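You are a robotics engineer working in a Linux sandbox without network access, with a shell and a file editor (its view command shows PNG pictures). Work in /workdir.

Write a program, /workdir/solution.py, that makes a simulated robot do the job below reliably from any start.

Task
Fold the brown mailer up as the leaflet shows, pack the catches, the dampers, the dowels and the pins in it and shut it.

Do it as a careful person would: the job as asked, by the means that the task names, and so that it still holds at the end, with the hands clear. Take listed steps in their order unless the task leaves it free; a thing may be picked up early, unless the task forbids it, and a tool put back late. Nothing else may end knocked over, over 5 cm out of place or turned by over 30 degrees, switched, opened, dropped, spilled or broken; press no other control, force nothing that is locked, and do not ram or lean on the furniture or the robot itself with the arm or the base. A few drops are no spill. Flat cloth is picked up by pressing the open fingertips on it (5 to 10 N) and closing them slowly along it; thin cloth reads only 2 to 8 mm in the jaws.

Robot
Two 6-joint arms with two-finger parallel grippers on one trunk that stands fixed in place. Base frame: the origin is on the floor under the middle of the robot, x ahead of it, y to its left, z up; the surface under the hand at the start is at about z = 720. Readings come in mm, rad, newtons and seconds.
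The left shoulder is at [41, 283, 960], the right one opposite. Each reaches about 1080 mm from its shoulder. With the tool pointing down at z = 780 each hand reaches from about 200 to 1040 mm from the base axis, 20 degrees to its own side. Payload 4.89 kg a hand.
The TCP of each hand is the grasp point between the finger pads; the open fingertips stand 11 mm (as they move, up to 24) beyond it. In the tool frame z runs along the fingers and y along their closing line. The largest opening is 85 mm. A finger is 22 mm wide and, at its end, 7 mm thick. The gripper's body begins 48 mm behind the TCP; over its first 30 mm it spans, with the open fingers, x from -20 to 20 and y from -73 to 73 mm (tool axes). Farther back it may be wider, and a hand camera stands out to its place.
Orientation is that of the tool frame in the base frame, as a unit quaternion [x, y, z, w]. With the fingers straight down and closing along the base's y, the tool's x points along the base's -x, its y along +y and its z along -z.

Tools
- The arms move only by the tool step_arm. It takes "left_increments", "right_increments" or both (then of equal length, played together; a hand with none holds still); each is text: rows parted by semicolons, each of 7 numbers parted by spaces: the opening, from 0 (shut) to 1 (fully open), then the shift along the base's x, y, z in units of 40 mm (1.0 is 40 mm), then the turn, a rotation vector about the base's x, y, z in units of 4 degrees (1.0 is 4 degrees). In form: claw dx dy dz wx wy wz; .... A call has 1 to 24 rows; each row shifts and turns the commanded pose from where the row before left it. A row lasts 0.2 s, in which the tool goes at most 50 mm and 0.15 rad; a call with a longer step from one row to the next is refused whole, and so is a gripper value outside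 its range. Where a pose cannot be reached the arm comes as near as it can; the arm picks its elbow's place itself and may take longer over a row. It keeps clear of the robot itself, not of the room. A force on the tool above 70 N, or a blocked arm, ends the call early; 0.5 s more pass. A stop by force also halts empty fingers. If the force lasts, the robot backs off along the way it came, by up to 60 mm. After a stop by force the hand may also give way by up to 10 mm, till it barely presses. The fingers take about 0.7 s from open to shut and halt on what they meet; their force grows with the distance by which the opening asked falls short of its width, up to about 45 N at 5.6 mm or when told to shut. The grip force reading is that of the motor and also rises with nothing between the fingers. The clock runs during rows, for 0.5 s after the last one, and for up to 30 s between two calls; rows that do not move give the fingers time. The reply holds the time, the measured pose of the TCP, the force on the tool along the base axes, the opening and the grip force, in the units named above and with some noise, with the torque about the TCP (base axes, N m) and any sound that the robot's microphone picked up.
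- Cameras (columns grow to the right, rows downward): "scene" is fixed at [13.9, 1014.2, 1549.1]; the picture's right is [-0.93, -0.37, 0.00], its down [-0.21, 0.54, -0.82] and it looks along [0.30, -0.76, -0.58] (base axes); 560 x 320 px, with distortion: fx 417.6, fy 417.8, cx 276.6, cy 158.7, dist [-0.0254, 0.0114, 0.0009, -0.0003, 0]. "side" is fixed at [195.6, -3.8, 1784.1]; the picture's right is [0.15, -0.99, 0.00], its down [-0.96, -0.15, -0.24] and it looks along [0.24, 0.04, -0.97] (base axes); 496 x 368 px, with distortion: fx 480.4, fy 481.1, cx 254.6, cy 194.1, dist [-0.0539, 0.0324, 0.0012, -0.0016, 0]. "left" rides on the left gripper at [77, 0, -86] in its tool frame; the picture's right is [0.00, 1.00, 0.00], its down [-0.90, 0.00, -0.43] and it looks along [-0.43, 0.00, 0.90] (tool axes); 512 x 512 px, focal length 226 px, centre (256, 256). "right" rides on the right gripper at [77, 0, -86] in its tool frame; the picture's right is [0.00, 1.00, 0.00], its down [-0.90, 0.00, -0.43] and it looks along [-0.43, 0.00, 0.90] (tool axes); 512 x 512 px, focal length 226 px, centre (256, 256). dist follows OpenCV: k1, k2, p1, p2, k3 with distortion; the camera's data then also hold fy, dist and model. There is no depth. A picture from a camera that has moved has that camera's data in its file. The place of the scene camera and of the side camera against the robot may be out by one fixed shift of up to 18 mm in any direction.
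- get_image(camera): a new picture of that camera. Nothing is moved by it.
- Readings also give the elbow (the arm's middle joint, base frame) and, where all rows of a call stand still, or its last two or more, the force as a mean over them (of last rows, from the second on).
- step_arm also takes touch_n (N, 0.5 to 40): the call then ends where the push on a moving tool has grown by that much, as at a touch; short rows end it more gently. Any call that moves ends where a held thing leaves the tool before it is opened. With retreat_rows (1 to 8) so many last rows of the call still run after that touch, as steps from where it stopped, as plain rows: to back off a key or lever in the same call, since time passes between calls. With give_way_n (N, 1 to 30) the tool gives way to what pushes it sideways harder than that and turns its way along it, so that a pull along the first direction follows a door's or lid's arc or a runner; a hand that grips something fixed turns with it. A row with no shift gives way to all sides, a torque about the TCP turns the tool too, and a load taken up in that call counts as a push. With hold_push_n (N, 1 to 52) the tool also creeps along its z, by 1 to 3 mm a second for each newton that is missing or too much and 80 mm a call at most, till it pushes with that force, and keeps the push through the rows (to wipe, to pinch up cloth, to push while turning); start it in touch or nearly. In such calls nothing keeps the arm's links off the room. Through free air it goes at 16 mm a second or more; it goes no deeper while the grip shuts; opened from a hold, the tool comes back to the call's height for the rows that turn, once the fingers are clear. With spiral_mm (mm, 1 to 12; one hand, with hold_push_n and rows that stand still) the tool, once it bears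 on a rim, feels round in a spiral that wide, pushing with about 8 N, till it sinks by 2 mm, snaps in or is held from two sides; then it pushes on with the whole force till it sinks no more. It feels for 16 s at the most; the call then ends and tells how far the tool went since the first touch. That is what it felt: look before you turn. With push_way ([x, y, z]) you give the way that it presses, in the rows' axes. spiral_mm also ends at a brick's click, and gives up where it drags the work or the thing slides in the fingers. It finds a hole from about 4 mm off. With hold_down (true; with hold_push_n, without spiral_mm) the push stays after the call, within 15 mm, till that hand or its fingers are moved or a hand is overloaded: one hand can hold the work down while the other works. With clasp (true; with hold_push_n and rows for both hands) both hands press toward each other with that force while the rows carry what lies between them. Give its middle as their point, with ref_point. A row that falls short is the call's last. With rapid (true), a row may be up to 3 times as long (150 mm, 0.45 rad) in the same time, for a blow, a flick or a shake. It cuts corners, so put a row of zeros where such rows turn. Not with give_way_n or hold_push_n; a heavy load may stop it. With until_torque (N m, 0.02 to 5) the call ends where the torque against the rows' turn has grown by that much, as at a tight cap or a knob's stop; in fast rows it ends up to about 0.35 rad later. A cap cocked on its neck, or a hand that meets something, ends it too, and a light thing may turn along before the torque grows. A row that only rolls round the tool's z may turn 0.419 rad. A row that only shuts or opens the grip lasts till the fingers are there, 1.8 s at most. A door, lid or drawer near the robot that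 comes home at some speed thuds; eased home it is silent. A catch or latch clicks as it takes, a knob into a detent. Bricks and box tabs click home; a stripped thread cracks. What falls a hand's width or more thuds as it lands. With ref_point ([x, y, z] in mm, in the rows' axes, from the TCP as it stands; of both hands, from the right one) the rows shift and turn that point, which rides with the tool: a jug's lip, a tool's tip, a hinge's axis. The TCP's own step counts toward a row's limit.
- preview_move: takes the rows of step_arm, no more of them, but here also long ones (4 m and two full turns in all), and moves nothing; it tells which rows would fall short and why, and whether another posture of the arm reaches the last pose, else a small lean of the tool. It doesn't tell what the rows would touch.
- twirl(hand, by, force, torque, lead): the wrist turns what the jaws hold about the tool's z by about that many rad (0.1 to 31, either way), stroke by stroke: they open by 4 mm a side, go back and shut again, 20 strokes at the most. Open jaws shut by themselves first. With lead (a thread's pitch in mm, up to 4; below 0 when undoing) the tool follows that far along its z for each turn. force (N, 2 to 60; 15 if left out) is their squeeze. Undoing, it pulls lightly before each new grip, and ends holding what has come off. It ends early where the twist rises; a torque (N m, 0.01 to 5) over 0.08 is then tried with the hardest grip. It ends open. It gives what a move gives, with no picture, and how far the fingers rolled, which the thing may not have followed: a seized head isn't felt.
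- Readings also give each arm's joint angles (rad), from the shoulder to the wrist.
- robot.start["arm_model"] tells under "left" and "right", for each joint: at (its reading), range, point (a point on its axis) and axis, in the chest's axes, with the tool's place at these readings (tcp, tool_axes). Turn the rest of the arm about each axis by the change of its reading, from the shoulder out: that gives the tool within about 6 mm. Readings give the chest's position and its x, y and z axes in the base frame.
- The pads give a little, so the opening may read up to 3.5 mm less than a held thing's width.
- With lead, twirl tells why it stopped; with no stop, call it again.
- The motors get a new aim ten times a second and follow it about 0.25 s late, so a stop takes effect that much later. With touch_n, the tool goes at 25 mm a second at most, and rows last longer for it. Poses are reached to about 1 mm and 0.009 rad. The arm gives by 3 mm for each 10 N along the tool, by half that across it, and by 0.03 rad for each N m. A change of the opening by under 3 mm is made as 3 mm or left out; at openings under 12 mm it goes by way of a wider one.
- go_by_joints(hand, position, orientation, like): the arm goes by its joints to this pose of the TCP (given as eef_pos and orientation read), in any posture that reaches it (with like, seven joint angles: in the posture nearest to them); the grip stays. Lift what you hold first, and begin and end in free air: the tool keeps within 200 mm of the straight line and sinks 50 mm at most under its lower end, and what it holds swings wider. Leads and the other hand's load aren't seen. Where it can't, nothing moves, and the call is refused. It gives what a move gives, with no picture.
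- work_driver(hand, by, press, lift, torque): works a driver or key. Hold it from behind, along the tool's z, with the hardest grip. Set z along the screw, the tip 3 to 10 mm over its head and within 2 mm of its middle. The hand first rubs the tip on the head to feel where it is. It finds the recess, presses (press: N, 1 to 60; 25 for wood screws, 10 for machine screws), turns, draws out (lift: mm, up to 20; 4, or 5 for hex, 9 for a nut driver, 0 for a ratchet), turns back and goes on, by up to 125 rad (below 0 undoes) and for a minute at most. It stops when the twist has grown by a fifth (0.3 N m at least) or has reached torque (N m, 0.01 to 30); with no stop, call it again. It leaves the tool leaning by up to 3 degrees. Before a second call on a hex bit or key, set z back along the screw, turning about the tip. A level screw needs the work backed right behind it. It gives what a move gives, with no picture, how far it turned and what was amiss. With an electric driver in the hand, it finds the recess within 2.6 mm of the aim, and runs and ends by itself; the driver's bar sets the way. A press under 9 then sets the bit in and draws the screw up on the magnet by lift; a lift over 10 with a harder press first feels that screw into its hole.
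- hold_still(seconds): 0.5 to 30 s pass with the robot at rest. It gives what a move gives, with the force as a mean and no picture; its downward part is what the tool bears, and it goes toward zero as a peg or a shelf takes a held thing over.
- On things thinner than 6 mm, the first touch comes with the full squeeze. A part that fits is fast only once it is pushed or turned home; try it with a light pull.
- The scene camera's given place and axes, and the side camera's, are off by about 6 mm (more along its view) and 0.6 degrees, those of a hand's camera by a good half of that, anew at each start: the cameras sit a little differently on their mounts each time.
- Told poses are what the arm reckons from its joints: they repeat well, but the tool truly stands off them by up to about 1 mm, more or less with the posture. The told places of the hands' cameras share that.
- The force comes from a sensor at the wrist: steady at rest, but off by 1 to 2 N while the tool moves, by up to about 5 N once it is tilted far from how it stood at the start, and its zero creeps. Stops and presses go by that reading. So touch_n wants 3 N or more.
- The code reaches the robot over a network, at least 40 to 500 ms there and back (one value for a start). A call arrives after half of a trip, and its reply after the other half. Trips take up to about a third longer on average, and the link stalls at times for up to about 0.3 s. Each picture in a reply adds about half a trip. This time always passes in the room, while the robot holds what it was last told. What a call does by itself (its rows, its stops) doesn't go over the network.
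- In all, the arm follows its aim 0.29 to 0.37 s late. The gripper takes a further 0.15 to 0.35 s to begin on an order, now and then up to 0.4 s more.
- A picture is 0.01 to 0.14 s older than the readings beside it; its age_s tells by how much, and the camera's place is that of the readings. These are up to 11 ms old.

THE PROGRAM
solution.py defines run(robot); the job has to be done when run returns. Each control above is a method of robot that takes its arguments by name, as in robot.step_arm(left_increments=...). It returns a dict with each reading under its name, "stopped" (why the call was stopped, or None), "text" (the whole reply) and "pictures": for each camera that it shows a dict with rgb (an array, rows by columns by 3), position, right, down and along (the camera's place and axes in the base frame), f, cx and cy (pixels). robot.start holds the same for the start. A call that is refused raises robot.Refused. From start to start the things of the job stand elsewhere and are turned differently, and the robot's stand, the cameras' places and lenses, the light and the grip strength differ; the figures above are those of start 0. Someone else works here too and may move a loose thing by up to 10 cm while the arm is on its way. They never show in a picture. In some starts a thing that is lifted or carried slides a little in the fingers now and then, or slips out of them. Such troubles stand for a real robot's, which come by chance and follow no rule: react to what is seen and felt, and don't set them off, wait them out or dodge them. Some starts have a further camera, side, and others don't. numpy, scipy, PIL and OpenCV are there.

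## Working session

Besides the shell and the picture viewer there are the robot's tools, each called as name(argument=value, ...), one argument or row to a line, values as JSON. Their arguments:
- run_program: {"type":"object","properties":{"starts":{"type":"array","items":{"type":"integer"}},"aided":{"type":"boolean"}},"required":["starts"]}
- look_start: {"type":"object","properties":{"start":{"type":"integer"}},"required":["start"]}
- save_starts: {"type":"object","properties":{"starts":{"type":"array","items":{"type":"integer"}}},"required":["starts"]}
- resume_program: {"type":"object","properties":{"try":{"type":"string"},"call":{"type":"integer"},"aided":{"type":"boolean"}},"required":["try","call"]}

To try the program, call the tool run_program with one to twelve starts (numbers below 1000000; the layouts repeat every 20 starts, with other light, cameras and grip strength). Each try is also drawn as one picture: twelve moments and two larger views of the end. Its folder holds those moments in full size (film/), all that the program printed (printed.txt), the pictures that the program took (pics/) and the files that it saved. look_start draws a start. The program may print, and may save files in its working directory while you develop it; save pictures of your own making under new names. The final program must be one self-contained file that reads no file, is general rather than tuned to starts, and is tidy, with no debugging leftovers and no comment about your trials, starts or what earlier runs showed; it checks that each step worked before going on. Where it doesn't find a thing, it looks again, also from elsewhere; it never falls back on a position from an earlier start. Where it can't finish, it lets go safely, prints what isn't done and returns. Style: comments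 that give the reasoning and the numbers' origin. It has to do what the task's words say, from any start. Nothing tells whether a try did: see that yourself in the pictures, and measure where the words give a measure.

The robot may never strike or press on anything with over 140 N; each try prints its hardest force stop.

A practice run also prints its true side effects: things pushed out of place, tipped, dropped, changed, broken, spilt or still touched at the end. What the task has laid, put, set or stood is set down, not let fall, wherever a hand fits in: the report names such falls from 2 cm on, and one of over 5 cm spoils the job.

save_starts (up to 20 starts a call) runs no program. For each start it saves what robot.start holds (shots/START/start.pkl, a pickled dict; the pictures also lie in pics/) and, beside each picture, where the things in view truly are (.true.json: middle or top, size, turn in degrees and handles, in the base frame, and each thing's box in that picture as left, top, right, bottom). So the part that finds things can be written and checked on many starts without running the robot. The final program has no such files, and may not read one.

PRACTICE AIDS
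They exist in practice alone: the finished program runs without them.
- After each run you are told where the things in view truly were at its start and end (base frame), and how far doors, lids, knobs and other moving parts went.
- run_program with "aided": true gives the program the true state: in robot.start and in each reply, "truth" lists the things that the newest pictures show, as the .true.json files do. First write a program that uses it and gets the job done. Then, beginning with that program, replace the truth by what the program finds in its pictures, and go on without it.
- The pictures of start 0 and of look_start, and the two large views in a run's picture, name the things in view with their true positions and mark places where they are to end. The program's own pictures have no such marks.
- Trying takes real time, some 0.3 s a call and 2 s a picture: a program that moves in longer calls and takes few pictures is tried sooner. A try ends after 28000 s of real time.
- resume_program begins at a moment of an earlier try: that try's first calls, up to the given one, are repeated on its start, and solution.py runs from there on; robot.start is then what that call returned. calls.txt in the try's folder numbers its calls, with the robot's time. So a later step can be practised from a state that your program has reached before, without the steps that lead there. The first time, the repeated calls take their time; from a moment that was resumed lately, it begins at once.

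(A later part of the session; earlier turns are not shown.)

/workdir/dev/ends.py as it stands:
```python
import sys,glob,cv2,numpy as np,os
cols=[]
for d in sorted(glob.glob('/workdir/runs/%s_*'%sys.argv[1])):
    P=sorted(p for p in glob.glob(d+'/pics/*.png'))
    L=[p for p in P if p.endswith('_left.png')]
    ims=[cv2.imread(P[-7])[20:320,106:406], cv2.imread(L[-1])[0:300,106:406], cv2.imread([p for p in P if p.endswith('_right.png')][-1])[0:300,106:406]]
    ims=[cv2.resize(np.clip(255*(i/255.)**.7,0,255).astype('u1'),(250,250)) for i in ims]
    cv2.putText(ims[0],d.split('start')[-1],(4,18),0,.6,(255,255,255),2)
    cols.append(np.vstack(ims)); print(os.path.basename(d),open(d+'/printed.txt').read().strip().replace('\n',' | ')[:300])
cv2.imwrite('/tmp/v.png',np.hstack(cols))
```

run_program(
  starts=[160,161,162,163,164,165,166,167,168,169],
)

```text
start 160: the program ran to its end; ended at 814 s after 283 calls; force stops 0; side effects: none; picture: runs/123_start160/film.png
truly, at the start (base frame, mm): brown mailer middle [383.0, 38.0, 721.0], turned -94.0 degrees; catches middle [522.0, 260.0, 729.0], turned -78.0 degrees; brown mailer inside top [387.0, 38.0, 723.0], turned -94.0 degrees; dampers middle [401.0, 349.0, 729.0], turned 17.0 degrees; dowels middle [363.0, -369.0, 729.0], turned 93.0 degrees; pins middle [450.0, -243.0, 729.0], turned 109.0 degrees; mailer leaflet middle [746.0, -104.0, 853.0], turned -105.0 degrees; brown mailer left lid wing middle [553.0, 133.0, 721.0], turned to 0.0 degrees (shut 90.0, open 0.0); brown mailer right lid wing middle [538.0, -81.0, 721.0], turned to 0.0 degrees (shut 90.0, open 0.0); brown mailer left back ear middle [472.0, 150.0, 721.0], turned to 0.0 degrees (shut 90.0, open 0.0); brown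 mailer left inner wall middle [397.0, 224.0, 721.0], turned to 0.0 degrees (shut 90.0, open 0.0); brown mailer right back ear middle [455.0, -86.0, 721.0], turned to 0.0 degrees (shut 90.0, open 0.0); brown mailer left wall top middle [395.0, 194.0, 721.0], turned to 0.0 degrees (shut 90.0, open 0.0); brown mailer tuck flap middle [621.0, 20.0, 721.0], turned to -0.0 degrees (shut 90.0, open 0.0); brown mailer left outer wall middle [393.0, 164.0, 721.0], turned to -0.0 degrees (shut 90.0, open 0.0); brown mailer lid middle [545.0, 26.0, 721.0], turned to -0.0 degrees (shut 90.0, open 0.0)
truly, at the end (base frame, mm): brown mailer middle [485.0, -4.0, 721.0], turned -89.0 degrees; catches middle [465.0, 31.0, 732.0], turned -89.0 degrees; brown mailer inside top [489.0, -4.0, 723.0], turned -89.0 degrees; dampers middle [507.0, 31.0, 732.0], turned 92.0 degrees; dowels middle [466.0, -45.0, 732.0], turned 91.0 degrees; pins middle [510.0, -45.0, 732.0], turned 91.0 degrees; brown mailer right wall top middle [487.0, -99.0, 777.0], turned to 87.8 degrees (shut 90.0, open 0.0); brown mailer left wall top middle [483.0, 91.0, 777.0], turned to 87.7 degrees (shut 90.0, open 0.0); brown mailer right back ear middle [516.0, -98.0, 747.0], turned to 89.5 degrees (shut 90.0, open 0.0); brown mailer left back ear middle [513.0, 92.0, 747.0], turned to 89.5 degrees (shut 90.0, open 0.0); brown mailer right outer wall middle [487.0, -102.0, 749.0], turned to 89.5 degrees (shut 90.0, open 0.0); brown mailer right lid wing middle [486.0, -89.0, 755.0], turned to 93.9 degrees (shut 90.0, open 0.0); brown mailer left outer wall middle [483.0, 95.0, 749.0], turned to 89.5 degrees (shut 90.0, open 0.0); brown mailer right inner wall middle [487.0, -95.0, 750.0], turned to 91.4 degrees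 (shut 90.0, open 0.0); brown mailer left lid wing middle [483.0, 82.0, 755.0], turned to 93.1 degrees (shut 90.0, open 0.0); brown mailer left inner wall middle [483.0, 88.0, 750.0], turned to 91.6 degrees (shut 90.0, open 0.0)
truly, parts that move: brown mailer left lid wing turns from 90 (shut) to 0 (open) degrees: 0 at the start, 0 to 168.8 on the way, 93.1 at the end; brown mailer right lid wing turns from 90 (shut) to 0 (open) degrees: 0 at the start, 0 to 172 on the way, 93.9 at the end; brown mailer left back ear turns from 90 (shut) to 0 (open) degrees: 0 at the start, 0 to 165 on the way, 89.5 at the end; brown mailer left inner wall turns from 90 (shut) to 0 (open) degrees: 0 at the start, 0 to 109.1 on the way, 91.6 at the end; brown mailer right back ear turns from 90 (shut) to 0 (open) degrees: 0 at the start, -0.1 to 163.7 on the way, 89.5 at the end; brown mailer left wall top turns from 90 (shut) to 0 (open) degrees: 0 at the start, 0 to 98.5 on the way, 87.7 at the end; brown mailer tuck flap turns from 90 (shut) to 0 (open) degrees: -0 at the start, -0.9 to 112.6 on the way, 89.3 at the end; brown mailer left outer wall turns from 90 (shut) to 0 (open) degrees: -0 at the start, -0.2 to 90.5 on the way, 89.5 at the end
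The mailer is folded, packed and shut.

start 161: the program ran to its end; ended at 752 s after 248 calls; force stops 0; side effects: none; picture: runs/123_start161/film.png
truly, at the start (base frame, mm): brown mailer middle [507.0, -2.0, 721.0], turned -88.0 degrees; catches middle [619.0, 398.0, 729.0], turned 134.0 degrees; brown mailer inside top [511.0, -2.0, 723.0], turned -88.0 degrees; dampers middle [739.0, 194.0, 729.0], turned -147.0 degrees; dowels middle [759.0, -211.0, 729.0], turned 106.0 degrees; pins middle [666.0, -372.0, 729.0], turned 55.0 degrees; brown mailer right inner wall middle [513.0, -190.0, 721.0], turned to 0.0 degrees (shut 90.0, open 0.0); brown mailer right back ear middle [591.0, -119.0, 721.0], turned to 0.0 degrees (shut 90.0, open 0.0); brown mailer right lid wing middle [672.0, -105.0, 721.0], turned to 0.0 degrees (shut 90.0, open 0.0); brown mailer right wall top middle [512.0, -159.0, 721.0], turned to 0.0 degrees (shut 90.0, open 0.0); brown mailer right outer wall middle [511.0, -128.0, 721.0], turned to -0.0 degrees (shut 90.0, open 0.0); brown mailer left inner wall middle [501.0, 185.0, 721.0], turned to 0.0 degrees (shut 90.0, open 0.0); brown mailer left back ear middle [584.0, 118.0, 721.0], turned to 0.0 degrees (shut 90.0, open 0.0); brown mailer left wall top middle [502.0, 154.0, 721.0], turned to 0.0 degrees (shut 90.0, open 0.0); brown mailer left lid wing middle [666.0, 109.0, 721.0], turned to 0.0 degrees (shut 90.0, open 0.0); brown mailer left outer wall middle [503.0, 123.0, 721.0], turned to -0.0 degrees (shut 90.0, open 0.0)
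truly, at the end (base frame, mm): brown mailer middle [503.0, 1.0, 721.0], turned -89.0 degrees; catches middle [483.0, 36.0, 732.0], turned 90.0 degrees; brown mailer inside top [507.0, 1.0, 723.0], turned -89.0 degrees; dampers middle [525.0, 35.0, 732.0], turned -89.0 degrees; dowels middle [486.0, -40.0, 732.0], turned 92.0 degrees; pins middle [527.0, -41.0, 732.0], turned 93.0 degrees; brown mailer right wall top middle [505.0, -94.0, 777.0], turned to 87.8 degrees (shut 90.0, open 0.0); brown mailer left wall top middle [501.0, 96.0, 776.0], turned to 92.7 degrees (shut 90.0, open 0.0); brown mailer right back ear middle [535.0, -94.0, 747.0], turned to 89.5 degrees (shut 90.0, open 0.0); brown mailer left back ear middle [530.0, 97.0, 747.0], turned to 89.5 degrees (shut 90.0, open 0.0); brown mailer right outer wall middle [505.0, -98.0, 749.0], turned to 89.5 degrees (shut 90.0, open 0.0); brown mailer left outer wall middle [500.0, 99.0, 749.0], turned to 89.5 degrees (shut 90.0, open 0.0); brown mailer right lid wing middle [505.0, -85.0, 755.0], turned to 93.9 degrees (shut 90.0, open 0.0); brown mailer right inner wall middle [505.0, -91.0, 750.0], turned to 91.4 degrees (shut 90.0, open 0.0); brown mailer left lid wing middle [501.0, 86.0, 755.0], turned to 93.9 degrees (shut 90.0, open 0.0); brown mailer left inner wall middle [501.0, 92.0, 749.0], turned to 86.6 degrees (shut 90.0, open 0.0)
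truly, parts that move: brown mailer right inner wall turns from 90 (shut) to 0 (open) degrees: 0 at the start, 0 to 109.6 on the way, 91.4 at the end; brown mailer right back ear turns from 90 (shut) to 0 (open) degrees: 0 at the start, -0.1 to 163.1 on the way, 89.5 at the end; brown mailer right lid wing turns from 90 (shut) to 0 (open) degrees: 0 at the start, 0 to 172 on the way, 93.9 at the end; brown mailer right wall top turns from 90 (shut) to 0 (open) degrees: 0 at the start, 0 to 99 on the way, 87.8 at the end; brown mailer right outer wall turns from 90 (shut) to 0 (open) degrees: -0 at the start, -0.5 to 90.5 on the way, 89.5 at the end; brown mailer left inner wall turns from 90 (shut) to 0 (open) degrees: 0 at the start, 0 to 109.5 on the way, 86.6 at the end; brown mailer left back ear turns from 90 (shut) to 0 (open) degrees: 0 at the start, 0 to 163.2 on the way, 89.5 at the end; brown mailer left wall top turns from 90 (shut) to 0 (open) degrees: 0 at the start, 0 to 99.1 on the way, 92.7 at the end
The mailer is folded, packed and shut.

start 162: the program ran to its end; ended at 850 s after 268 calls; force stops 0; side effects: none; picture: runs/123_start162/film.png
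truly, at the start (base frame, mm): brown mailer middle [589.0, 59.0, 721.0], turned 138.0 degrees; catches middle [547.0, 315.0, 729.0], turned 77.0 degrees; brown mailer inside top [587.0, 56.0, 723.0], turned 138.0 degrees; dampers middle [689.0, 275.0, 729.0], turned -37.0 degrees; dowels middle [546.0, -398.0, 729.0], turned -127.0 degrees; pins middle [628.0, -331.0, 729.0], turned -77.0 degrees; brown mailer left lid wing middle [561.0, -133.0, 721.0], turned to 0.0 degrees (shut 90.0, open 0.0); brown mailer left back ear middle [624.0, -79.0, 721.0], turned to 0.0 degrees (shut 90.0, open 0.0); brown mailer right front ear middle [554.0, 198.0, 721.0], turned to -0.0 degrees (shut 90.0, open 0.0); brown mailer left inner wall middle [729.0, -65.0, 721.0], turned to 0.0 degrees (shut 90.0, open 0.0); brown mailer front wall middle [644.0, 120.0, 721.0], turned to 0.0 degrees (shut 90.0, open 0.0); brown mailer left wall top middle [706.0, -45.0, 721.0], turned to 0.0 degrees (shut 90.0, open 0.0); brown mailer left outer wall middle [683.0, -25.0, 721.0], turned to -0.0 degrees (shut 90.0, open 0.0); mailer leaflet middle [919.0, 81.0, 853.0], turned -75.0 degrees; brown mailer lid middle [482.0, -61.0, 721.0], turned to -0.0 degrees (shut 90.0, open 0.0); brown mailer tuck flap middle [431.0, -118.0, 721.0], turned to -0.0 degrees (shut 90.0, open 0.0)
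truly, at the end (base frame, mm): brown mailer middle [507.0, -4.0, 721.0], turned -90.0 degrees; catches middle [486.0, 31.0, 732.0], turned 90.0 degrees; brown mailer inside top [511.0, -4.0, 723.0], turned -90.0 degrees; dampers middle [531.0, 29.0, 732.0], turned -90.0 degrees; dowels middle [488.0, -44.0, 732.0], turned -91.0 degrees; pins middle [533.0, -47.0, 732.0], turned -90.0 degrees; brown mailer right wall top middle [506.0, -100.0, 777.0], turned to 86.9 degrees (shut 90.0, open 0.0); brown mailer left wall top middle [507.0, 91.0, 777.0], turned to 89.8 degrees (shut 90.0, open 0.0); brown mailer right back ear middle [536.0, -100.0, 747.0], turned to 89.5 degrees (shut 90.0, open 0.0); brown mailer left back ear middle [537.0, 91.0, 747.0], turned to 89.5 degrees (shut 90.0, open 0.0); brown mailer right outer wall middle [506.0, -103.0, 749.0], turned to 89.5 degrees (shut 90.0, open 0.0); brown mailer left outer wall middle [507.0, 94.0, 749.0], turned to 89.5 degrees (shut 90.0, open 0.0); brown mailer right lid wing middle [506.0, -90.0, 755.0], turned to 94.3 degrees (shut 90.0, open 0.0); brown mailer right inner wall middle [506.0, -96.0, 750.0], turned to 92.3 degrees (shut 90.0, open 0.0); brown mailer left lid wing middle [507.0, 81.0, 755.0], turned to 95.7 degrees (shut 90.0, open 0.0); brown mailer left inner wall middle [507.0, 87.0, 750.0], turned to 89.5 degrees (shut 90.0, open 0.0)
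truly, parts that move: brown mailer left lid wing turns from 90 (shut) to 0 (open) degrees: 0 at the start, 0 to 170.4 on the way, 95.7 at the end; brown mailer left back ear turns from 90 (shut) to 0 (open) degrees: 0 at the start, 0 to 164.1 on the way, 89.5 at the end; brown mailer right front ear turns from 90 (shut) to 0 (open) degrees: -0 at the start, -0.3 to 166 on the way, 89.5 at the end; brown mailer left inner wall turns from 90 (shut) to 0 (open) degrees: 0 at the start, 0 to 105.8 on the way, 89.5 at the end; brown mailer front wall turns from 90 (shut) to 0 (open) degrees: 0 at the start, -0.4 to 98.7 on the way, 89.1 at the end; brown mailer left wall top turns from 90 (shut) to 0 (open) degrees: 0 at the start, 0 to 98.6 on the way, 89.8 at the end; brown mailer left outer wall turns from 90 (shut) to 0 (open) degrees: -0 at the start, -0.3 to 90.5 on the way, 89.5 at the end; brown mailer lid turns from 90 (shut) to 0 (open) degrees: -0 at the start, -1.6 to 90.4 on the way, 90.4 at the end
The mailer is folded, packed and shut.

start 163: the program ran to its end; ended at 829 s after 281 calls; force stops 0; side effects: none; picture: runs/123_start163/film.png
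truly, at the start (base frame, mm): brown mailer middle [453.0, -140.0, 721.0], turned -45.0 degrees; catches middle [408.0, 297.0, 729.0], turned -27.0 degrees; brown mailer inside top [455.0, -137.0, 723.0], turned -45.0 degrees; dampers middle [530.0, 266.0, 729.0], turned 44.0 degrees; dowels middle [493.0, -481.0, 729.0], turned -1.0 degrees; pins middle [392.0, -318.0, 729.0], turned -58.0 degrees; brown mailer left lid wing middle [491.0, 51.0, 721.0], turned to 0.0 degrees (shut 90.0, open 0.0); brown mailer tuck flap middle [620.0, 29.0, 721.0], turned to -0.0 degrees (shut 90.0, open 0.0); brown mailer lid middle [567.0, -25.0, 721.0], turned to -0.0 degrees (shut 90.0, open 0.0); brown mailer left back ear middle [425.0, 1.0, 721.0], turned to 0.0 degrees (shut 90.0, open 0.0); brown mailer back wall middle [510.0, -82.0, 721.0], turned to -0.0 degrees (shut 90.0, open 0.0); brown mailer right lid wing middle [643.0, -100.0, 721.0], turned to 0.0 degrees (shut 90.0, open 0.0); brown mailer right inner wall middle [585.0, -272.0, 721.0], turned to 0.0 degrees (shut 90.0, open 0.0); brown mailer right wall top middle [564.0, -250.0, 721.0], turned to 0.0 degrees (shut 90.0, open 0.0); brown mailer left outer wall middle [363.0, -51.0, 721.0], turned to -0.0 degrees (shut 90.0, open 0.0); brown mailer right front ear middle [480.0, -280.0, 721.0], turned to -0.0 degrees (shut 90.0, open 0.0)
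truly, at the end (base frame, mm): brown mailer middle [485.0, 2.0, 721.0], turned -88.0 degrees; catches middle [464.0, 37.0, 732.0], turned -88.0 degrees; brown mailer inside top [489.0, 2.0, 723.0], turned -88.0 degrees; dampers middle [508.0, 35.0, 732.0], turned 93.0 degrees; dowels middle [469.0, -41.0, 732.0], turned -89.0 degrees; pins middle [511.0, -41.0, 732.0], turned -87.0 degrees; brown mailer left wall top middle [482.0, 97.0, 776.0], turned to 92.9 degrees (shut 90.0, open 0.0); brown mailer right wall top middle [487.0, -94.0, 777.0], turned to 87.8 degrees (shut 90.0, open 0.0); brown mailer left back ear middle [512.0, 97.0, 747.0], turned to 89.5 degrees (shut 90.0, open 0.0); brown mailer right back ear middle [517.0, -93.0, 747.0], turned to 89.5 degrees (shut 90.0, open 0.0); brown mailer left outer wall middle [482.0, 100.0, 749.0], turned to 89.5 degrees (shut 90.0, open 0.0); brown mailer right outer wall middle [488.0, -97.0, 749.0], turned to 89.5 degrees (shut 90.0, open 0.0); brown mailer left lid wing middle [483.0, 87.0, 755.0], turned to 93.3 degrees (shut 90.0, open 0.0); brown mailer right lid wing middle [487.0, -85.0, 755.0], turned to 92.6 degrees (shut 90.0, open 0.0); brown mailer left inner wall middle [482.0, 93.0, 749.0], turned to 86.3 degrees (shut 90.0, open 0.0); brown mailer right inner wall middle [487.0, -90.0, 750.0], turned to 91.4 degrees (shut 90.0, open 0.0)
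truly, parts that move: brown mailer left lid wing turns from 90 (shut) to 0 (open) degrees: 0 at the start, 0 to 172 on the way, 93.3 at the end; brown mailer tuck flap turns from 90 (shut) to 0 (open) degrees: -0 at the start, -1.1 to 110.9 on the way, 89.3 at the end; brown mailer lid turns from 90 (shut) to 0 (open) degrees: -0 at the start, -1.2 to 90.3 on the way, 90.3 at the end; brown mailer left back ear turns from 90 (shut) to 0 (open) degrees: 0 at the start, 0 to 164.1 on the way, 89.5 at the end; brown mailer back wall turns from 90 (shut) to 0 (open) degrees: -0 at the start, -0 to 135 on the way, 91.3 at the end; brown mailer right lid wing turns from 90 (shut) to 0 (open) degrees: 0 at the start, 0 to 172 on the way, 92.6 at the end; brown mailer right inner wall turns from 90 (shut) to 0 (open) degrees: 0 at the start, 0 to 108.8 on the way, 91.4 at the end; brown mailer right wall top turns from 90 (shut) to 0 (open) degrees: 0 at the start, 0 to 99.4 on the way, 87.8 at the end
The mailer is folded, packed and shut.

start 164: the program ran to its end; ended at 826 s after 291 calls; force stops 0; side effects: none; picture: runs/123_start164/film.png
truly, at the start (base frame, mm): brown mailer middle [511.0, -72.0, 721.0], turned -80.0 degrees; catches middle [450.0, 235.0, 729.0], turned 142.0 degrees; brown mailer inside top [515.0, -72.0, 723.0], turned -80.0 degrees; dampers middle [744.0, 175.0, 729.0], turned -170.0 degrees; dowels middle [652.0, -251.0, 729.0], turned 2.0 degrees; pins middle [537.0, -404.0, 729.0], turned 90.0 degrees; brown mailer right inner wall middle [544.0, -257.0, 721.0], turned to 0.0 degrees (shut 90.0, open 0.0); brown mailer right wall top middle [539.0, -227.0, 721.0], turned to 0.0 degrees (shut 90.0,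 open 0.0); brown mailer right outer wall middle [533.0, -196.0, 721.0], turned to -0.0 degrees (shut 90.0, open 0.0); brown mailer right back ear middle [611.0, -175.0, 721.0], turned to 0.0 degrees (shut 90.0, open 0.0); brown mailer left lid wing middle [653.0, 61.0, 721.0], turned to 0.0 degrees (shut 90.0, open 0.0); brown mailer right front ear middle [453.0, -203.0, 721.0], turned to -0.0 degrees (shut 90.0, open 0.0); brown mailer right lid wing middle [690.0, -149.0, 721.0], turned to 0.0 degrees (shut 90.0, open 0.0); brown mailer left back ear middle [570.0, 58.0, 721.0], turned to 0.0 degrees (shut 90.0, open 0.0); brown mailer left inner wall middle [479.0, 112.0, 721.0], turned to 0.0 degrees (shut 90.0, open 0.0); brown mailer tuck flap middle [746.0, -31.0, 721.0], turned to -0.0 degrees (shut 90.0, open 0.0)
truly, at the end (base frame, mm): brown mailer middle [498.0, 2.0, 721.0], turned -88.0 degrees; catches middle [478.0, 36.0, 732.0], turned 93.0 degrees; brown mailer inside top [502.0, 2.0, 723.0], turned -88.0 degrees; dampers middle [522.0, 37.0, 732.0], turned -87.0 degrees; dowels middle [481.0, -40.0, 732.0], turned 93.0 degrees; pins middle [523.0, -41.0, 732.0], turned 93.0 degrees; brown mailer right wall top middle [501.0, -93.0, 777.0], turned to 86.4 degrees (shut 90.0, open 0.0); brown mailer left wall top middle [495.0, 97.0, 777.0], turned to 90.3 degrees (shut 90.0, open 0.0); brown mailer right back ear middle [531.0, -92.0, 747.0], turned to 89.5 degrees (shut 90.0, open 0.0); brown mailer left back ear middle [524.0, 98.0, 747.0], turned to 89.5 degrees (shut 90.0, open 0.0); brown mailer right outer wall middle [501.0, -96.0, 749.0], turned to 89.5 degrees (shut 90.0, open 0.0); brown mailer left outer wall middle [494.0, 101.0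, 749.0], turned to 89.5 degrees (shut 90.0, open 0.0); brown mailer right lid wing middle [501.0, -84.0, 755.0], turned to 92.5 degrees (shut 90.0, open 0.0); brown mailer left lid wing middle [495.0, 88.0, 756.0], turned to 92.3 degrees (shut 90.0, open 0.0); brown mailer right inner wall middle [501.0, -89.0, 750.0], turned to 92.9 degrees (shut 90.0, open 0.0); brown mailer left inner wall middle [495.0, 94.0, 749.0], turned to 89.0 degrees (shut 90.0, open 0.0)
truly, parts that move: brown mailer right inner wall turns from 90 (shut) to 0 (open) degrees: 0 at the start, 0 to 109.8 on the way, 92.9 at the end; brown mailer right wall top turns from 90 (shut) to 0 (open) degrees: 0 at the start, 0 to 98.6 on the way, 86.4 at the end; brown mailer right outer wall turns from 90 (shut) to 0 (open) degrees: -0 at the start, -0.1 to 90.5 on the way, 89.5 at the end; brown mailer right back ear turns from 90 (shut) to 0 (open) degrees: 0 at the start, 0 to 161.8 on the way, 89.5 at the end; brown mailer left lid wing turns from 90 (shut) to 0 (open) degrees: 0 at the start, 0 to 167.4 on the way, 92.3 at the end; brown mailer right front ear turns from 90 (shut) to 0 (open) degrees: -0 at the start, -0.5 to 165.3 on the way, 89.5 at the end; brown mailer right lid wing turns from 90 (shut) to 0 (open) degrees: 0 at the start, 0 to 172 on the way, 92.5 at the end; brown mailer left back ear turns from 90 (shut) to 0 (open) degrees: 0 at the start, 0 to 161.2 on the way, 89.5 at the end
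The mailer is folded, packed and shut.

start 165: the program ran to its end; ended at 786 s after 296 calls; force stops 0; side effects: none; picture: runs/123_start165/film.png
truly, at the start (base frame, mm): brown mailer middle [654.0, 48.0, 721.0], turned 173.0 degrees; catches middle [514.0, 342.0, 729.0], turned 33.0 degrees; brown mailer inside top [654.0, 44.0, 723.0], turned 173.0 degrees; dampers middle [523.0, 247.0, 729.0], turned -124.0 degrees; dowels middle [588.0, -363.0, 729.0], turned -138.0 degrees; pins middle [814.0, -279.0, 729.0], turned 78.0 degrees; brown mailer front wall middle [665.0, 128.0, 721.0], turned to 0.0 degrees (shut 90.0, open 0.0); brown mailer left front ear middle [782.0, 113.0, 721.0], turned to -0.0 degrees (shut 90.0, open 0.0); brown mailer right front ear middle [547.0, 142.0, 721.0], turned to -0.0 degrees (shut 90.0, open 0.0); brown mailer right lid wing middle [528.0, -100.0, 721.0], turned to 0.0 degrees (shut 90.0, open 0.0); brown mailer tuck flap middle [625.0, -188.0, 721.0], turned to -0.0 degrees (shut 90.0, open 0.0); brown mailer lid middle [634.0, -112.0, 721.0], turned to -0.0 degrees (shut 90.0, open 0.0); brown mailer left outer wall middle [780.0, 32.0, 721.0], turned to -0.0 degrees (shut 90.0, open 0.0); brown mailer right back ear middle [527.0, -17.0, 721.0], turned to 0.0 degrees (shut 90.0, open 0.0); brown mailer left wall top middle [810.0, 28.0, 721.0], turned to 0.0 degrees (shut 90.0, open 0.0); brown mailer right outer wall middle [529.0, 63.0, 721.0], turned to -0.0 degrees (shut 90.0, open 0.0)
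truly, at the end (base frame, mm): brown mailer middle [557.0, -4.0, 721.0], turned -91.0 degrees; catches middle [539.0, 32.0, 732.0], turned 89.0 degrees; brown mailer inside top [561.0, -4.0, 723.0], turned -91.0 degrees; dampers middle [582.0, 29.0, 732.0], turned -91.0 degrees; dowels middle [540.0, -45.0, 732.0], turned -90.0 degrees; pins middle [580.0, -47.0, 732.0], turned 88.0 degrees; brown mailer right wall top middle [555.0, -99.0, 777.0], turned to 83.1 degrees (shut 90.0, open 0.0); brown mailer left wall top middle [559.0, 91.0, 776.0], turned to 92.8 degrees (shut 90.0, open 0.0); brown mailer right back ear middle [585.0, -99.0, 747.0], turned to 89.5 degrees (shut 90.0, open 0.0); brown mailer left back ear middle [589.0, 91.0, 747.0], turned to 89.5 degrees (shut 90.0, open 0.0); brown mailer right outer wall middle [555.0, -102.0, 749.0], turned to 89.5 degrees (shut 90.0, open 0.0); brown mailer left outer wall middle [559.0, 95.0, 749.0], turned to 89.5 degrees (shut 90.0, open 0.0); brown mailer right lid wing middle [556.0, -89.0, 755.0], turned to 94.0 degrees (shut 90.0, open 0.0); brown mailer right inner wall middle [556.0, -95.0, 750.0], turned to 96.1 degrees (shut 90.0, open 0.0); brown mailer left lid wing middle [559.0, 82.0, 755.0], turned to 93.9 degrees (shut 90.0, open 0.0); brown mailer left inner wall middle [559.0, 88.0, 749.0], turned to 86.5 degrees (shut 90.0, open 0.0)
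truly, parts that move: brown mailer front wall turns from 90 (shut) to 0 (open) degrees: 0 at the start, -0.4 to 94.6 on the way, 89.1 at the end; brown mailer left front ear turns from 90 (shut) to 0 (open) degrees: -0 at the start, -0.4 to 163.9 on the way, 89.5 at the end; brown mailer right front ear turns from 90 (shut) to 0 (open) degrees: -0 at the start, -0.4 to 165.7 on the way, 89.5 at the end; brown mailer right lid wing turns from 90 (shut) to 0 (open) degrees: 0 at the start, 0 to 172 on the way, 94 at the end; brown mailer tuck flap turns from 90 (shut) to 0 (open) degrees: -0 at the start, -1 to 114 on the way, 88.9 at the end; brown mailer lid turns from 90 (shut) to 0 (open) degrees: -0 at the start, -1.8 to 90.6 on the way, 90.6 at the end; brown mailer left outer wall turns from 90 (shut) to 0 (open) degrees: -0 at the start, -0.1 to 90.5 on the way, 89.5 at the end; brown mailer right back ear turns from 90 (shut) to 0 (open) degrees: 0 at the start, -0.1 to 163.1 on the way, 89.5 at the end
The mailer is folded, packed and shut.

start 166: the program ran to its end; ended at 787 s after 271 calls; force stops 0; side effects: none; picture: runs/123_start166/film.png
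truly, at the start (base frame, mm): brown mailer middle [492.0, 56.0, 721.0], turned -60.0 degrees; catches middle [671.0, 322.0, 729.0], turned -42.0 degrees; brown mailer inside top [495.0, 58.0, 723.0], turned -60.0 degrees; dampers middle [467.0, 431.0, 729.0], turned -145.0 degrees; dowels middle [718.0, -94.0, 729.0], turned 144.0 degrees; pins middle [520.0, -360.0, 729.0], turned -131.0 degrees; brown mailer right inner wall middle [584.0, -107.0, 721.0], turned to 0.0 degrees (shut 90.0, open 0.0); brown mailer left lid wing middle [580.0, 229.0, 721.0], turned to 0.0 degrees (shut 90.0, open 0.0); brown mailer right wall top middle [569.0, -80.0, 721.0], turned to 0.0 degrees (shut 90.0, open 0.0); brown mailer right outer wall middle [554.0, -53.0, 721.0], turned to -0.0 degrees (shut 90.0, open 0.0); brown mailer left back ear middle [503.0, 199.0, 721.0], turned to 0.0 degrees (shut 90.0, open 0.0); brown mailer right back ear middle [620.0, -7.0, 721.0], turned to 0.0 degrees (shut 90.0, open 0.0); brown mailer tuck flap middle [699.0, 173.0, 721.0], turned to -0.0 degrees (shut 90.0, open 0.0); brown mailer lid middle [632.0, 136.0, 721.0], turned to -0.0 degrees (shut 90.0, open 0.0); brown mailer right front ear middle [481.0, -86.0, 721.0], turned to -0.0 degrees (shut 90.0, open 0.0); brown mailer right lid wing middle [686.0, 43.0, 721.0], turned to 0.0 degrees (shut 90.0, open 0.0)
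truly, at the end (base frame, mm): brown mailer middle [486.0, 2.0, 721.0], turned -91.0 degrees; catches middle [467.0, 39.0, 732.0], turned -92.0 degrees; brown mailer inside top [490.0, 2.0, 723.0], turned -91.0 degrees; dampers middle [511.0, 36.0, 732.0], turned -91.0 degrees; dowels middle [466.0, -37.0, 732.0], turned 89.0 degrees; pins middle [511.0, -40.0, 732.0], turned -91.0 degrees; brown mailer right wall top middle [485.0, -93.0, 777.0], turned to 87.1 degrees (shut 90.0, open 0.0); brown mailer left wall top middle [488.0, 98.0, 776.0], turned to 90.5 degrees (shut 90.0, open 0.0); brown mailer right back ear middle [515.0, -93.0, 747.0], turned to 89.5 degrees (shut 90.0, open 0.0); brown mailer left back ear middle [518.0, 97.0, 747.0], turned to 89.5 degrees (shut 90.0, open 0.0); brown mailer right outer wall middle [485.0, -96.0, 749.0], turned to 89.5 degrees (shut 90.0, open 0.0); brown mailer left outer wall middle [488.0, 101.0, 749.0], turned to 89.5 degrees (shut 90.0, open 0.0); brown mailer right lid wing middle [485.0, -82.0, 755.0], turned to 96.9 degrees (shut 90.0, open 0.0); brown mailer right inner wall middle [485.0, -89.0, 750.0], turned to 92.2 degrees (shut 90.0, open 0.0); brown mailer left lid wing middle [488.0, 88.0, 755.0], turned to 93.5 degrees (shut 90.0, open 0.0); brown mailer left inner wall middle [488.0, 94.0, 749.0], turned to 88.8 degrees (shut 90.0, open 0.0)
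truly, parts that move: brown mailer right inner wall turns from 90 (shut) to 0 (open) degrees: 0 at the start, 0 to 109.2 on the way, 92.2 at the end; brown mailer left lid wing turns from 90 (shut) to 0 (open) degrees: 0 at the start, 0 to 169.7 on the way, 93.5 at the end; brown mailer right wall top turns from 90 (shut) to 0 (open) degrees: 0 at the start, 0 to 99.4 on the way, 87.1 at the end; brown mailer right outer wall turns from 90 (shut) to 0 (open) degrees: -0 at the start, -0.2 to 90.5 on the way, 89.5 at the end; brown mailer left back ear turns from 90 (shut) to 0 (open) degrees: 0 at the start, 0 to 166.7 on the way, 89.5 at the end; brown mailer right back ear turns from 90 (shut) to 0 (open) degrees: 0 at the start, -0.1 to 164.3 on the way, 89.5 at the end; brown mailer tuck flap turns from 90 (shut) to 0 (open) degrees: -0 at the start, -2.4 to 111.2 on the way, 89.4 at the end; brown mailer lid turns from 90 (shut) to 0 (open) degrees: -0 at the start, -1.7 to 90.2 on the way, 90.2 at the end
The mailer is folded, packed and shut.

start 167: the program ran to its end; ended at 759 s after 283 calls; force stops 0; side effects: none; picture: runs/123_start167/film.png
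truly, at the start (base frame, mm): brown mailer middle [662.0, 110.0, 721.0], turned 97.0 degrees; catches middle [530.0, 300.0, 729.0], turned -40.0 degrees; brown mailer inside top [658.0, 109.0, 723.0], turned 97.0 degrees; dampers middle [633.0, 408.0, 729.0], turned 88.0 degrees; dowels middle [827.0, -225.0, 729.0], turned 100.0 degrees; pins middle [627.0, -274.0, 729.0], turned 107.0 degrees; brown mailer left inner wall middle [685.0, -76.0, 721.0], turned to 0.0 degrees (shut 90.0, open 0.0); brown mailer left wall top middle [681.0, -46.0, 721.0], turned to 0.0 degrees (shut 90.0, open 0.0); brown mailer left back ear middle [597.0, -18.0, 721.0], turned to 0.0 degrees (shut 90.0, open 0.0); brown mailer left outer wall middle [677.0, -15.0, 721.0], turned to -0.0 degrees (shut 90.0, open 0.0); brown mailer right inner wall middle [639.0, 296.0, 721.0], turned to 0.0 degrees (shut 90.0, open 0.0); brown mailer right wall top middle [642.0, 265.0, 721.0], turned to 0.0 degrees (shut 90.0, open 0.0); brown mailer right outer wall middle [646.0, 235.0, 721.0], turned to -0.0 degrees (shut 90.0, open 0.0); brown mailer left lid wing middle [514.0, -16.0, 721.0], turned to 0.0 degrees (shut 90.0, open 0.0); brown mailer right back ear middle [568.0, 217.0, 721.0], turned to 0.0 degrees (shut 90.0, open 0.0); brown mailer left front ear middle [756.0, 2.0, 721.0], turned to -0.0 degrees (shut 90.0, open 0.0)
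truly, at the end (base frame, mm): brown mailer middle [554.0, 2.0, 721.0], turned -88.0 degrees; catches middle [534.0, 36.0, 732.0], turned -89.0 degrees; brown mailer inside top [558.0, 2.0, 723.0], turned -88.0 degrees; dampers middle [575.0, 35.0, 732.0], turned 92.0 degrees; dowels middle [535.0, -40.0, 732.0], turned 92.0 degrees; pins middle [578.0, -40.0, 732.0], turned 92.0 degrees; brown mailer right wall top middle [557.0, -94.0, 777.0], turned to 86.4 degrees (shut 90.0, open 0.0); brown mailer left wall top middle [550.0, 97.0, 777.0], turned to 90.0 degrees (shut 90.0, open 0.0); brown mailer right back ear middle [587.0, -92.0, 747.0], turned to 89.5 degrees (shut 90.0, open 0.0); brown mailer left back ear middle [580.0, 98.0, 747.0], turned to 89.5 degrees (shut 90.0, open 0.0); brown mailer right outer wall middle [557.0, -97.0, 749.0], turned to 89.5 degrees (shut 90.0, open 0.0); brown mailer left outer wall middle [550.0, 100.0, 749.0], turned to 89.5 degrees (shut 90.0, open 0.0); brown mailer right lid wing middle [557.0, -85.0, 755.0], turned to 91.3 degrees (shut 90.0, open 0.0); brown mailer left lid wing middle [551.0, 88.0, 755.0], turned to 91.3 degrees (shut 90.0, open 0.0); brown mailer right inner wall middle [557.0, -90.0, 750.0], turned to 92.9 degrees (shut 90.0, open 0.0); brown mailer left inner wall middle [550.0, 93.0, 750.0], turned to 89.3 degrees (shut 90.0, open 0.0)
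truly, parts that move: brown mailer left inner wall turns from 90 (shut) to 0 (open) degrees: 0 at the start, 0 to 109.5 on the way, 89.3 at the end; brown mailer left wall top turns from 90 (shut) to 0 (open) degrees: 0 at the start, 0 to 97.2 on the way, 90 at the end; brown mailer left back ear turns from 90 (shut) to 0 (open) degrees: 0 at the start, 0 to 164.9 on the way, 89.5 at the end; brown mailer left outer wall turns from 90 (shut) to 0 (open) degrees: -0 at the start, -0.4 to 90.5 on the way, 89.5 at the end; brown mailer right inner wall turns from 90 (shut) to 0 (open) degrees: 0 at the start, 0 to 109.8 on the way, 92.9 at the end; brown mailer right wall top turns from 90 (shut) to 0 (open) degrees: 0 at the start, 0 to 99.1 on the way, 86.4 at the end; brown mailer right outer wall turns from 90 (shut) to 0 (open) degrees: -0 at the start, -0.3 to 90.5 on the way, 89.5 at the end; brown mailer left lid wing turns from 90 (shut) to 0 (open) degrees: 0 at the start, 0 to 168.3 on the way, 91.3 at the end
The mailer is folded, packed and shut.

start 168: the program ran to its end; ended at 819 s after 294 calls; force stops 0; side effects: none; picture: runs/123_start168/film.png
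truly, at the start (base frame, mm): brown mailer middle [680.0, -158.0, 721.0], turned 100.0 degrees; catches middle [574.0, 116.0, 729.0], turned 12.0 degrees; brown mailer inside top [676.0, -159.0, 723.0], turned 100.0 degrees; dampers middle [647.0, 196.0, 729.0], turned 145.0 degrees; dowels middle [718.0, -478.0, 729.0], turned -124.0 degrees; pins middle [462.0, -318.0, 729.0], turned -169.0 degrees; brown mailer left lid wing middle [539.0, -293.0, 721.0], turned to 0.0 degrees (shut 90.0, open 0.0); brown mailer left back ear middle [622.0, -289.0, 721.0], turned to 0.0 degrees (shut 90.0, open 0.0); brown mailer right inner wall middle [646.0, 26.0, 721.0], turned to 0.0 degrees (shut 90.0, open 0.0); brown mailer tuck flap middle [446.0, -201.0, 721.0], turned to -0.0 degrees (shut 90.0, open 0.0); brown mailer lid middle [521.0, -187.0, 721.0], turned to -0.0 degrees (shut 90.0, open 0.0); brown mailer right wall top middle [651.0, -4.0, 721.0], turned to 0.0 degrees (shut 90.0, open 0.0); brown mailer left inner wall middle [714.0, -342.0, 721.0], turned to 0.0 degrees (shut 90.0, open 0.0); brown mailer left wall top middle [708.0, -312.0, 721.0], turned to 0.0 degrees (shut 90.0, open 0.0); brown mailer right back ear middle [579.0, -56.0, 721.0], turned to 0.0 degrees (shut 90.0, open 0.0); brown mailer left outer wall middle [703.0, -282.0, 721.0], turned to -0.0 degrees (shut 90.0, open 0.0)
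truly, at the end (base frame, mm): brown mailer middle [507.0, -3.0, 721.0], turned -90.0 degrees; catches middle [487.0, 31.0, 732.0], turned 91.0 degrees; brown mailer inside top [511.0, -3.0, 723.0], turned -90.0 degrees; dampers middle [530.0, 29.0, 732.0], turned 91.0 degrees; dowels middle [489.0, -45.0, 732.0], turned -90.0 degrees; pins middle [532.0, -46.0, 732.0], turned -89.0 degrees; brown mailer right wall top middle [507.0, -98.0, 777.0], turned to 86.9 degrees (shut 90.0, open 0.0); brown mailer left wall top middle [506.0, 92.0, 777.0], turned to 87.2 degrees (shut 90.0, open 0.0); brown mailer right back ear middle [537.0, -98.0, 747.0], turned to 89.5 degrees (shut 90.0, open 0.0); brown mailer left back ear middle [536.0, 92.0, 747.0], turned to 89.5 degrees (shut 90.0, open 0.0); brown mailer right outer wall middle [507.0, -101.0, 749.0], turned to 89.5 degrees (shut 90.0, open 0.0); brown mailer left outer wall middle [506.0, 96.0, 749.0], turned to 89.5 degrees (shut 90.0, open 0.0); brown mailer right lid wing middle [507.0, -89.0, 755.0], turned to 93.4 degrees (shut 90.0, open 0.0); brown mailer left lid wing middle [506.0, 83.0, 755.0], turned to 94.4 degrees (shut 90.0, open 0.0); brown mailer right inner wall middle [507.0, -94.0, 750.0], turned to 92.4 degrees (shut 90.0, open 0.0); brown mailer left inner wall middle [506.0, 89.0, 750.0], turned to 92.0 degrees (shut 90.0, open 0.0)
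truly, parts that move: brown mailer left lid wing turns from 90 (shut) to 0 (open) degrees: 0 at the start, 0 to 171.6 on the way, 94.4 at the end; brown mailer left back ear turns from 90 (shut) to 0 (open) degrees: 0 at the start, 0 to 166 on the way, 89.5 at the end; brown mailer right inner wall turns from 90 (shut) to 0 (open) degrees: 0 at the start, 0 to 110.4 on the way, 92.4 at the end; brown mailer tuck flap turns from 90 (shut) to 0 (open) degrees: -0 at the start, -1.3 to 113.1 on the way, 89 at the end; brown mailer lid turns from 90 (shut) to 0 (open) degrees: -0 at the start, -1.5 to 90.6 on the way, 90.6 at the end; brown mailer right wall top turns from 90 (shut) to 0 (open) degrees: 0 at the start, 0 to 98.6 on the way, 86.9 at the end; brown mailer left inner wall turns from 90 (shut) to 0 (open) degrees: 0 at the start, 0 to 109.4 on the way, 92 at the end; brown mailer left wall top turns from 90 (shut) to 0 (open) degrees: 0 at the start, 0 to 97.2 on the way, 87.2 at the end
The mailer is folded, packed and shut.

start 169: the program ran to its end; ended at 791 s after 296 calls; force stops 0; side effects: none; picture: runs/123_start169/film.png
truly, at the start (base frame, mm): brown mailer middle [385.0, -43.0, 721.0], turned -94.0 degrees; catches middle [558.0, 136.0, 729.0], turned 49.0 degrees; brown mailer inside top [389.0, -43.0, 723.0], turned -94.0 degrees; dampers middle [386.0, 232.0, 729.0], turned -114.0 degrees; dowels middle [386.0, -354.0, 729.0], turned -52.0 degrees; pins middle [409.0, -479.0, 729.0], turned -21.0 degrees; brown mailer left lid wing middle [555.0, 52.0, 721.0], turned to 0.0 degrees (shut 90.0, open 0.0); brown mailer left back ear middle [474.0, 69.0, 721.0], turned to 0.0 degrees (shut 90.0, open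 0.0); mailer leaflet middle [770.0, -78.0, 853.0], turned -94.0 degrees; brown mailer tuck flap middle [622.0, -60.0, 721.0], turned to -0.0 degrees (shut 90.0, open 0.0); brown mailer lid middle [546.0, -55.0, 721.0], turned to -0.0 degrees (shut 90.0, open 0.0); brown mailer left inner wall middle [399.0, 144.0, 721.0], turned to 0.0 degrees (shut 90.0, open 0.0); brown mailer left wall top middle [397.0, 113.0, 721.0], turned to 0.0 degrees (shut 90.0, open 0.0); brown mailer left outer wall middle [395.0, 83.0, 721.0], turned to -0.0 degrees (shut 90.0, open 0.0); brown mailer back wall middle [467.0, -49.0, 721.0], turned to -0.0 degrees (shut 90.0, open 0.0); brown mailer left front ear middle [314.0, 81.0, 721.0], turned to -0.0 degrees (shut 90.0, open 0.0)
truly, at the end (base frame, mm): brown mailer middle [487.0, -4.0, 721.0], turned -88.0 degrees; catches middle [466.0, 29.0, 732.0], turned 92.0 degrees; brown mailer inside top [491.0, -3.0, 723.0], turned -88.0 degrees; dampers middle [511.0, 29.0, 732.0], turned -88.0 degrees; dowels middle [472.0, -46.0, 732.0], turned -89.0 degrees; pins middle [513.0, -47.0, 732.0], turned -88.0 degrees; brown mailer right wall top middle [490.0, -99.0, 777.0], turned to 88.1 degrees (shut 90.0, open 0.0); brown mailer left wall top middle [484.0, 92.0, 777.0], turned to 90.0 degrees (shut 90.0, open 0.0); brown mailer right back ear middle [520.0, -98.0, 747.0], turned to 89.5 degrees (shut 90.0, open 0.0); brown mailer left back ear middle [514.0, 92.0, 747.0], turned to 89.5 degrees (shut 90.0, open 0.0); brown mailer right outer wall middle [491.0, -102.0, 749.0], turned to 89.5 degrees (shut 90.0, open 0.0); brown mailer left outer wall middle [484.0, 95.0, 749.0], turned to 89.5 degrees (shut 90.0, open 0.0);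 brown mailer right lid wing middle [490.0, -90.0, 755.0], turned to 92.8 degrees (shut 90.0, open 0.0); brown mailer left lid wing middle [484.0, 82.0, 755.0], turned to 93.6 degrees (shut 90.0, open 0.0); brown mailer right inner wall middle [490.0, -95.0, 750.0], turned to 91.1 degrees (shut 90.0, open 0.0); brown mailer left inner wall middle [484.0, 88.0, 750.0], turned to 89.2 degrees (shut 90.0, open 0.0)
truly, parts that move: brown mailer left lid wing turns from 90 (shut) to 0 (open) degrees: 0 at the start, 0 to 171.1 on the way, 93.6 at the end; brown mailer left back ear turns from 90 (shut) to 0 (open) degrees: 0 at the start, 0 to 167.7 on the way, 89.5 at the end; brown mailer tuck flap turns from 90 (shut) to 0 (open) degrees: -0 at the start, -1.7 to 114.7 on the way, 89.6 at the end; brown mailer lid turns from 90 (shut) to 0 (open) degrees: -0 at the start, -1.2 to 90 on the way, 90 at the end; brown mailer left inner wall turns from 90 (shut) to 0 (open) degrees: 0 at the start, 0 to 99.3 on the way, 89.2 at the end; brown mailer left wall top turns from 90 (shut) to 0 (open) degrees: 0 at the start, 0 to 95.2 on the way, 90 at the end; brown mailer left outer wall turns from 90 (shut) to 0 (open) degrees: -0 at the start, -0.2 to 90.5 on the way, 89.5 at the end; brown mailer back wall turns from 90 (shut) to 0 (open) degrees: -0 at the start, -0 to 134.5 on the way, 91.3 at the end
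packing the dampers: lost the dampers
The mailer is folded, packed and shut.
```

```bash
cd /workdir; rm -f /tmp/v.png; python3 dev/ends.py 123
```

```text
123_start160 The mailer is folded, packed and shut.
123_start161 The mailer is folded, packed and shut.
123_start162 The mailer is folded, packed and shut.
123_start163 The mailer is folded, packed and shut.
123_start164 The mailer is folded, packed and shut.
123_start165 The mailer is folded, packed and shut.
123_start166 The mailer is folded, packed and shut.
123_start167 The mailer is folded, packed and shut.
123_start168 The mailer is folded, packed and shut.
123_start169 packing the dampers: lost the dampers | The mailer is folded, packed and shut.
```

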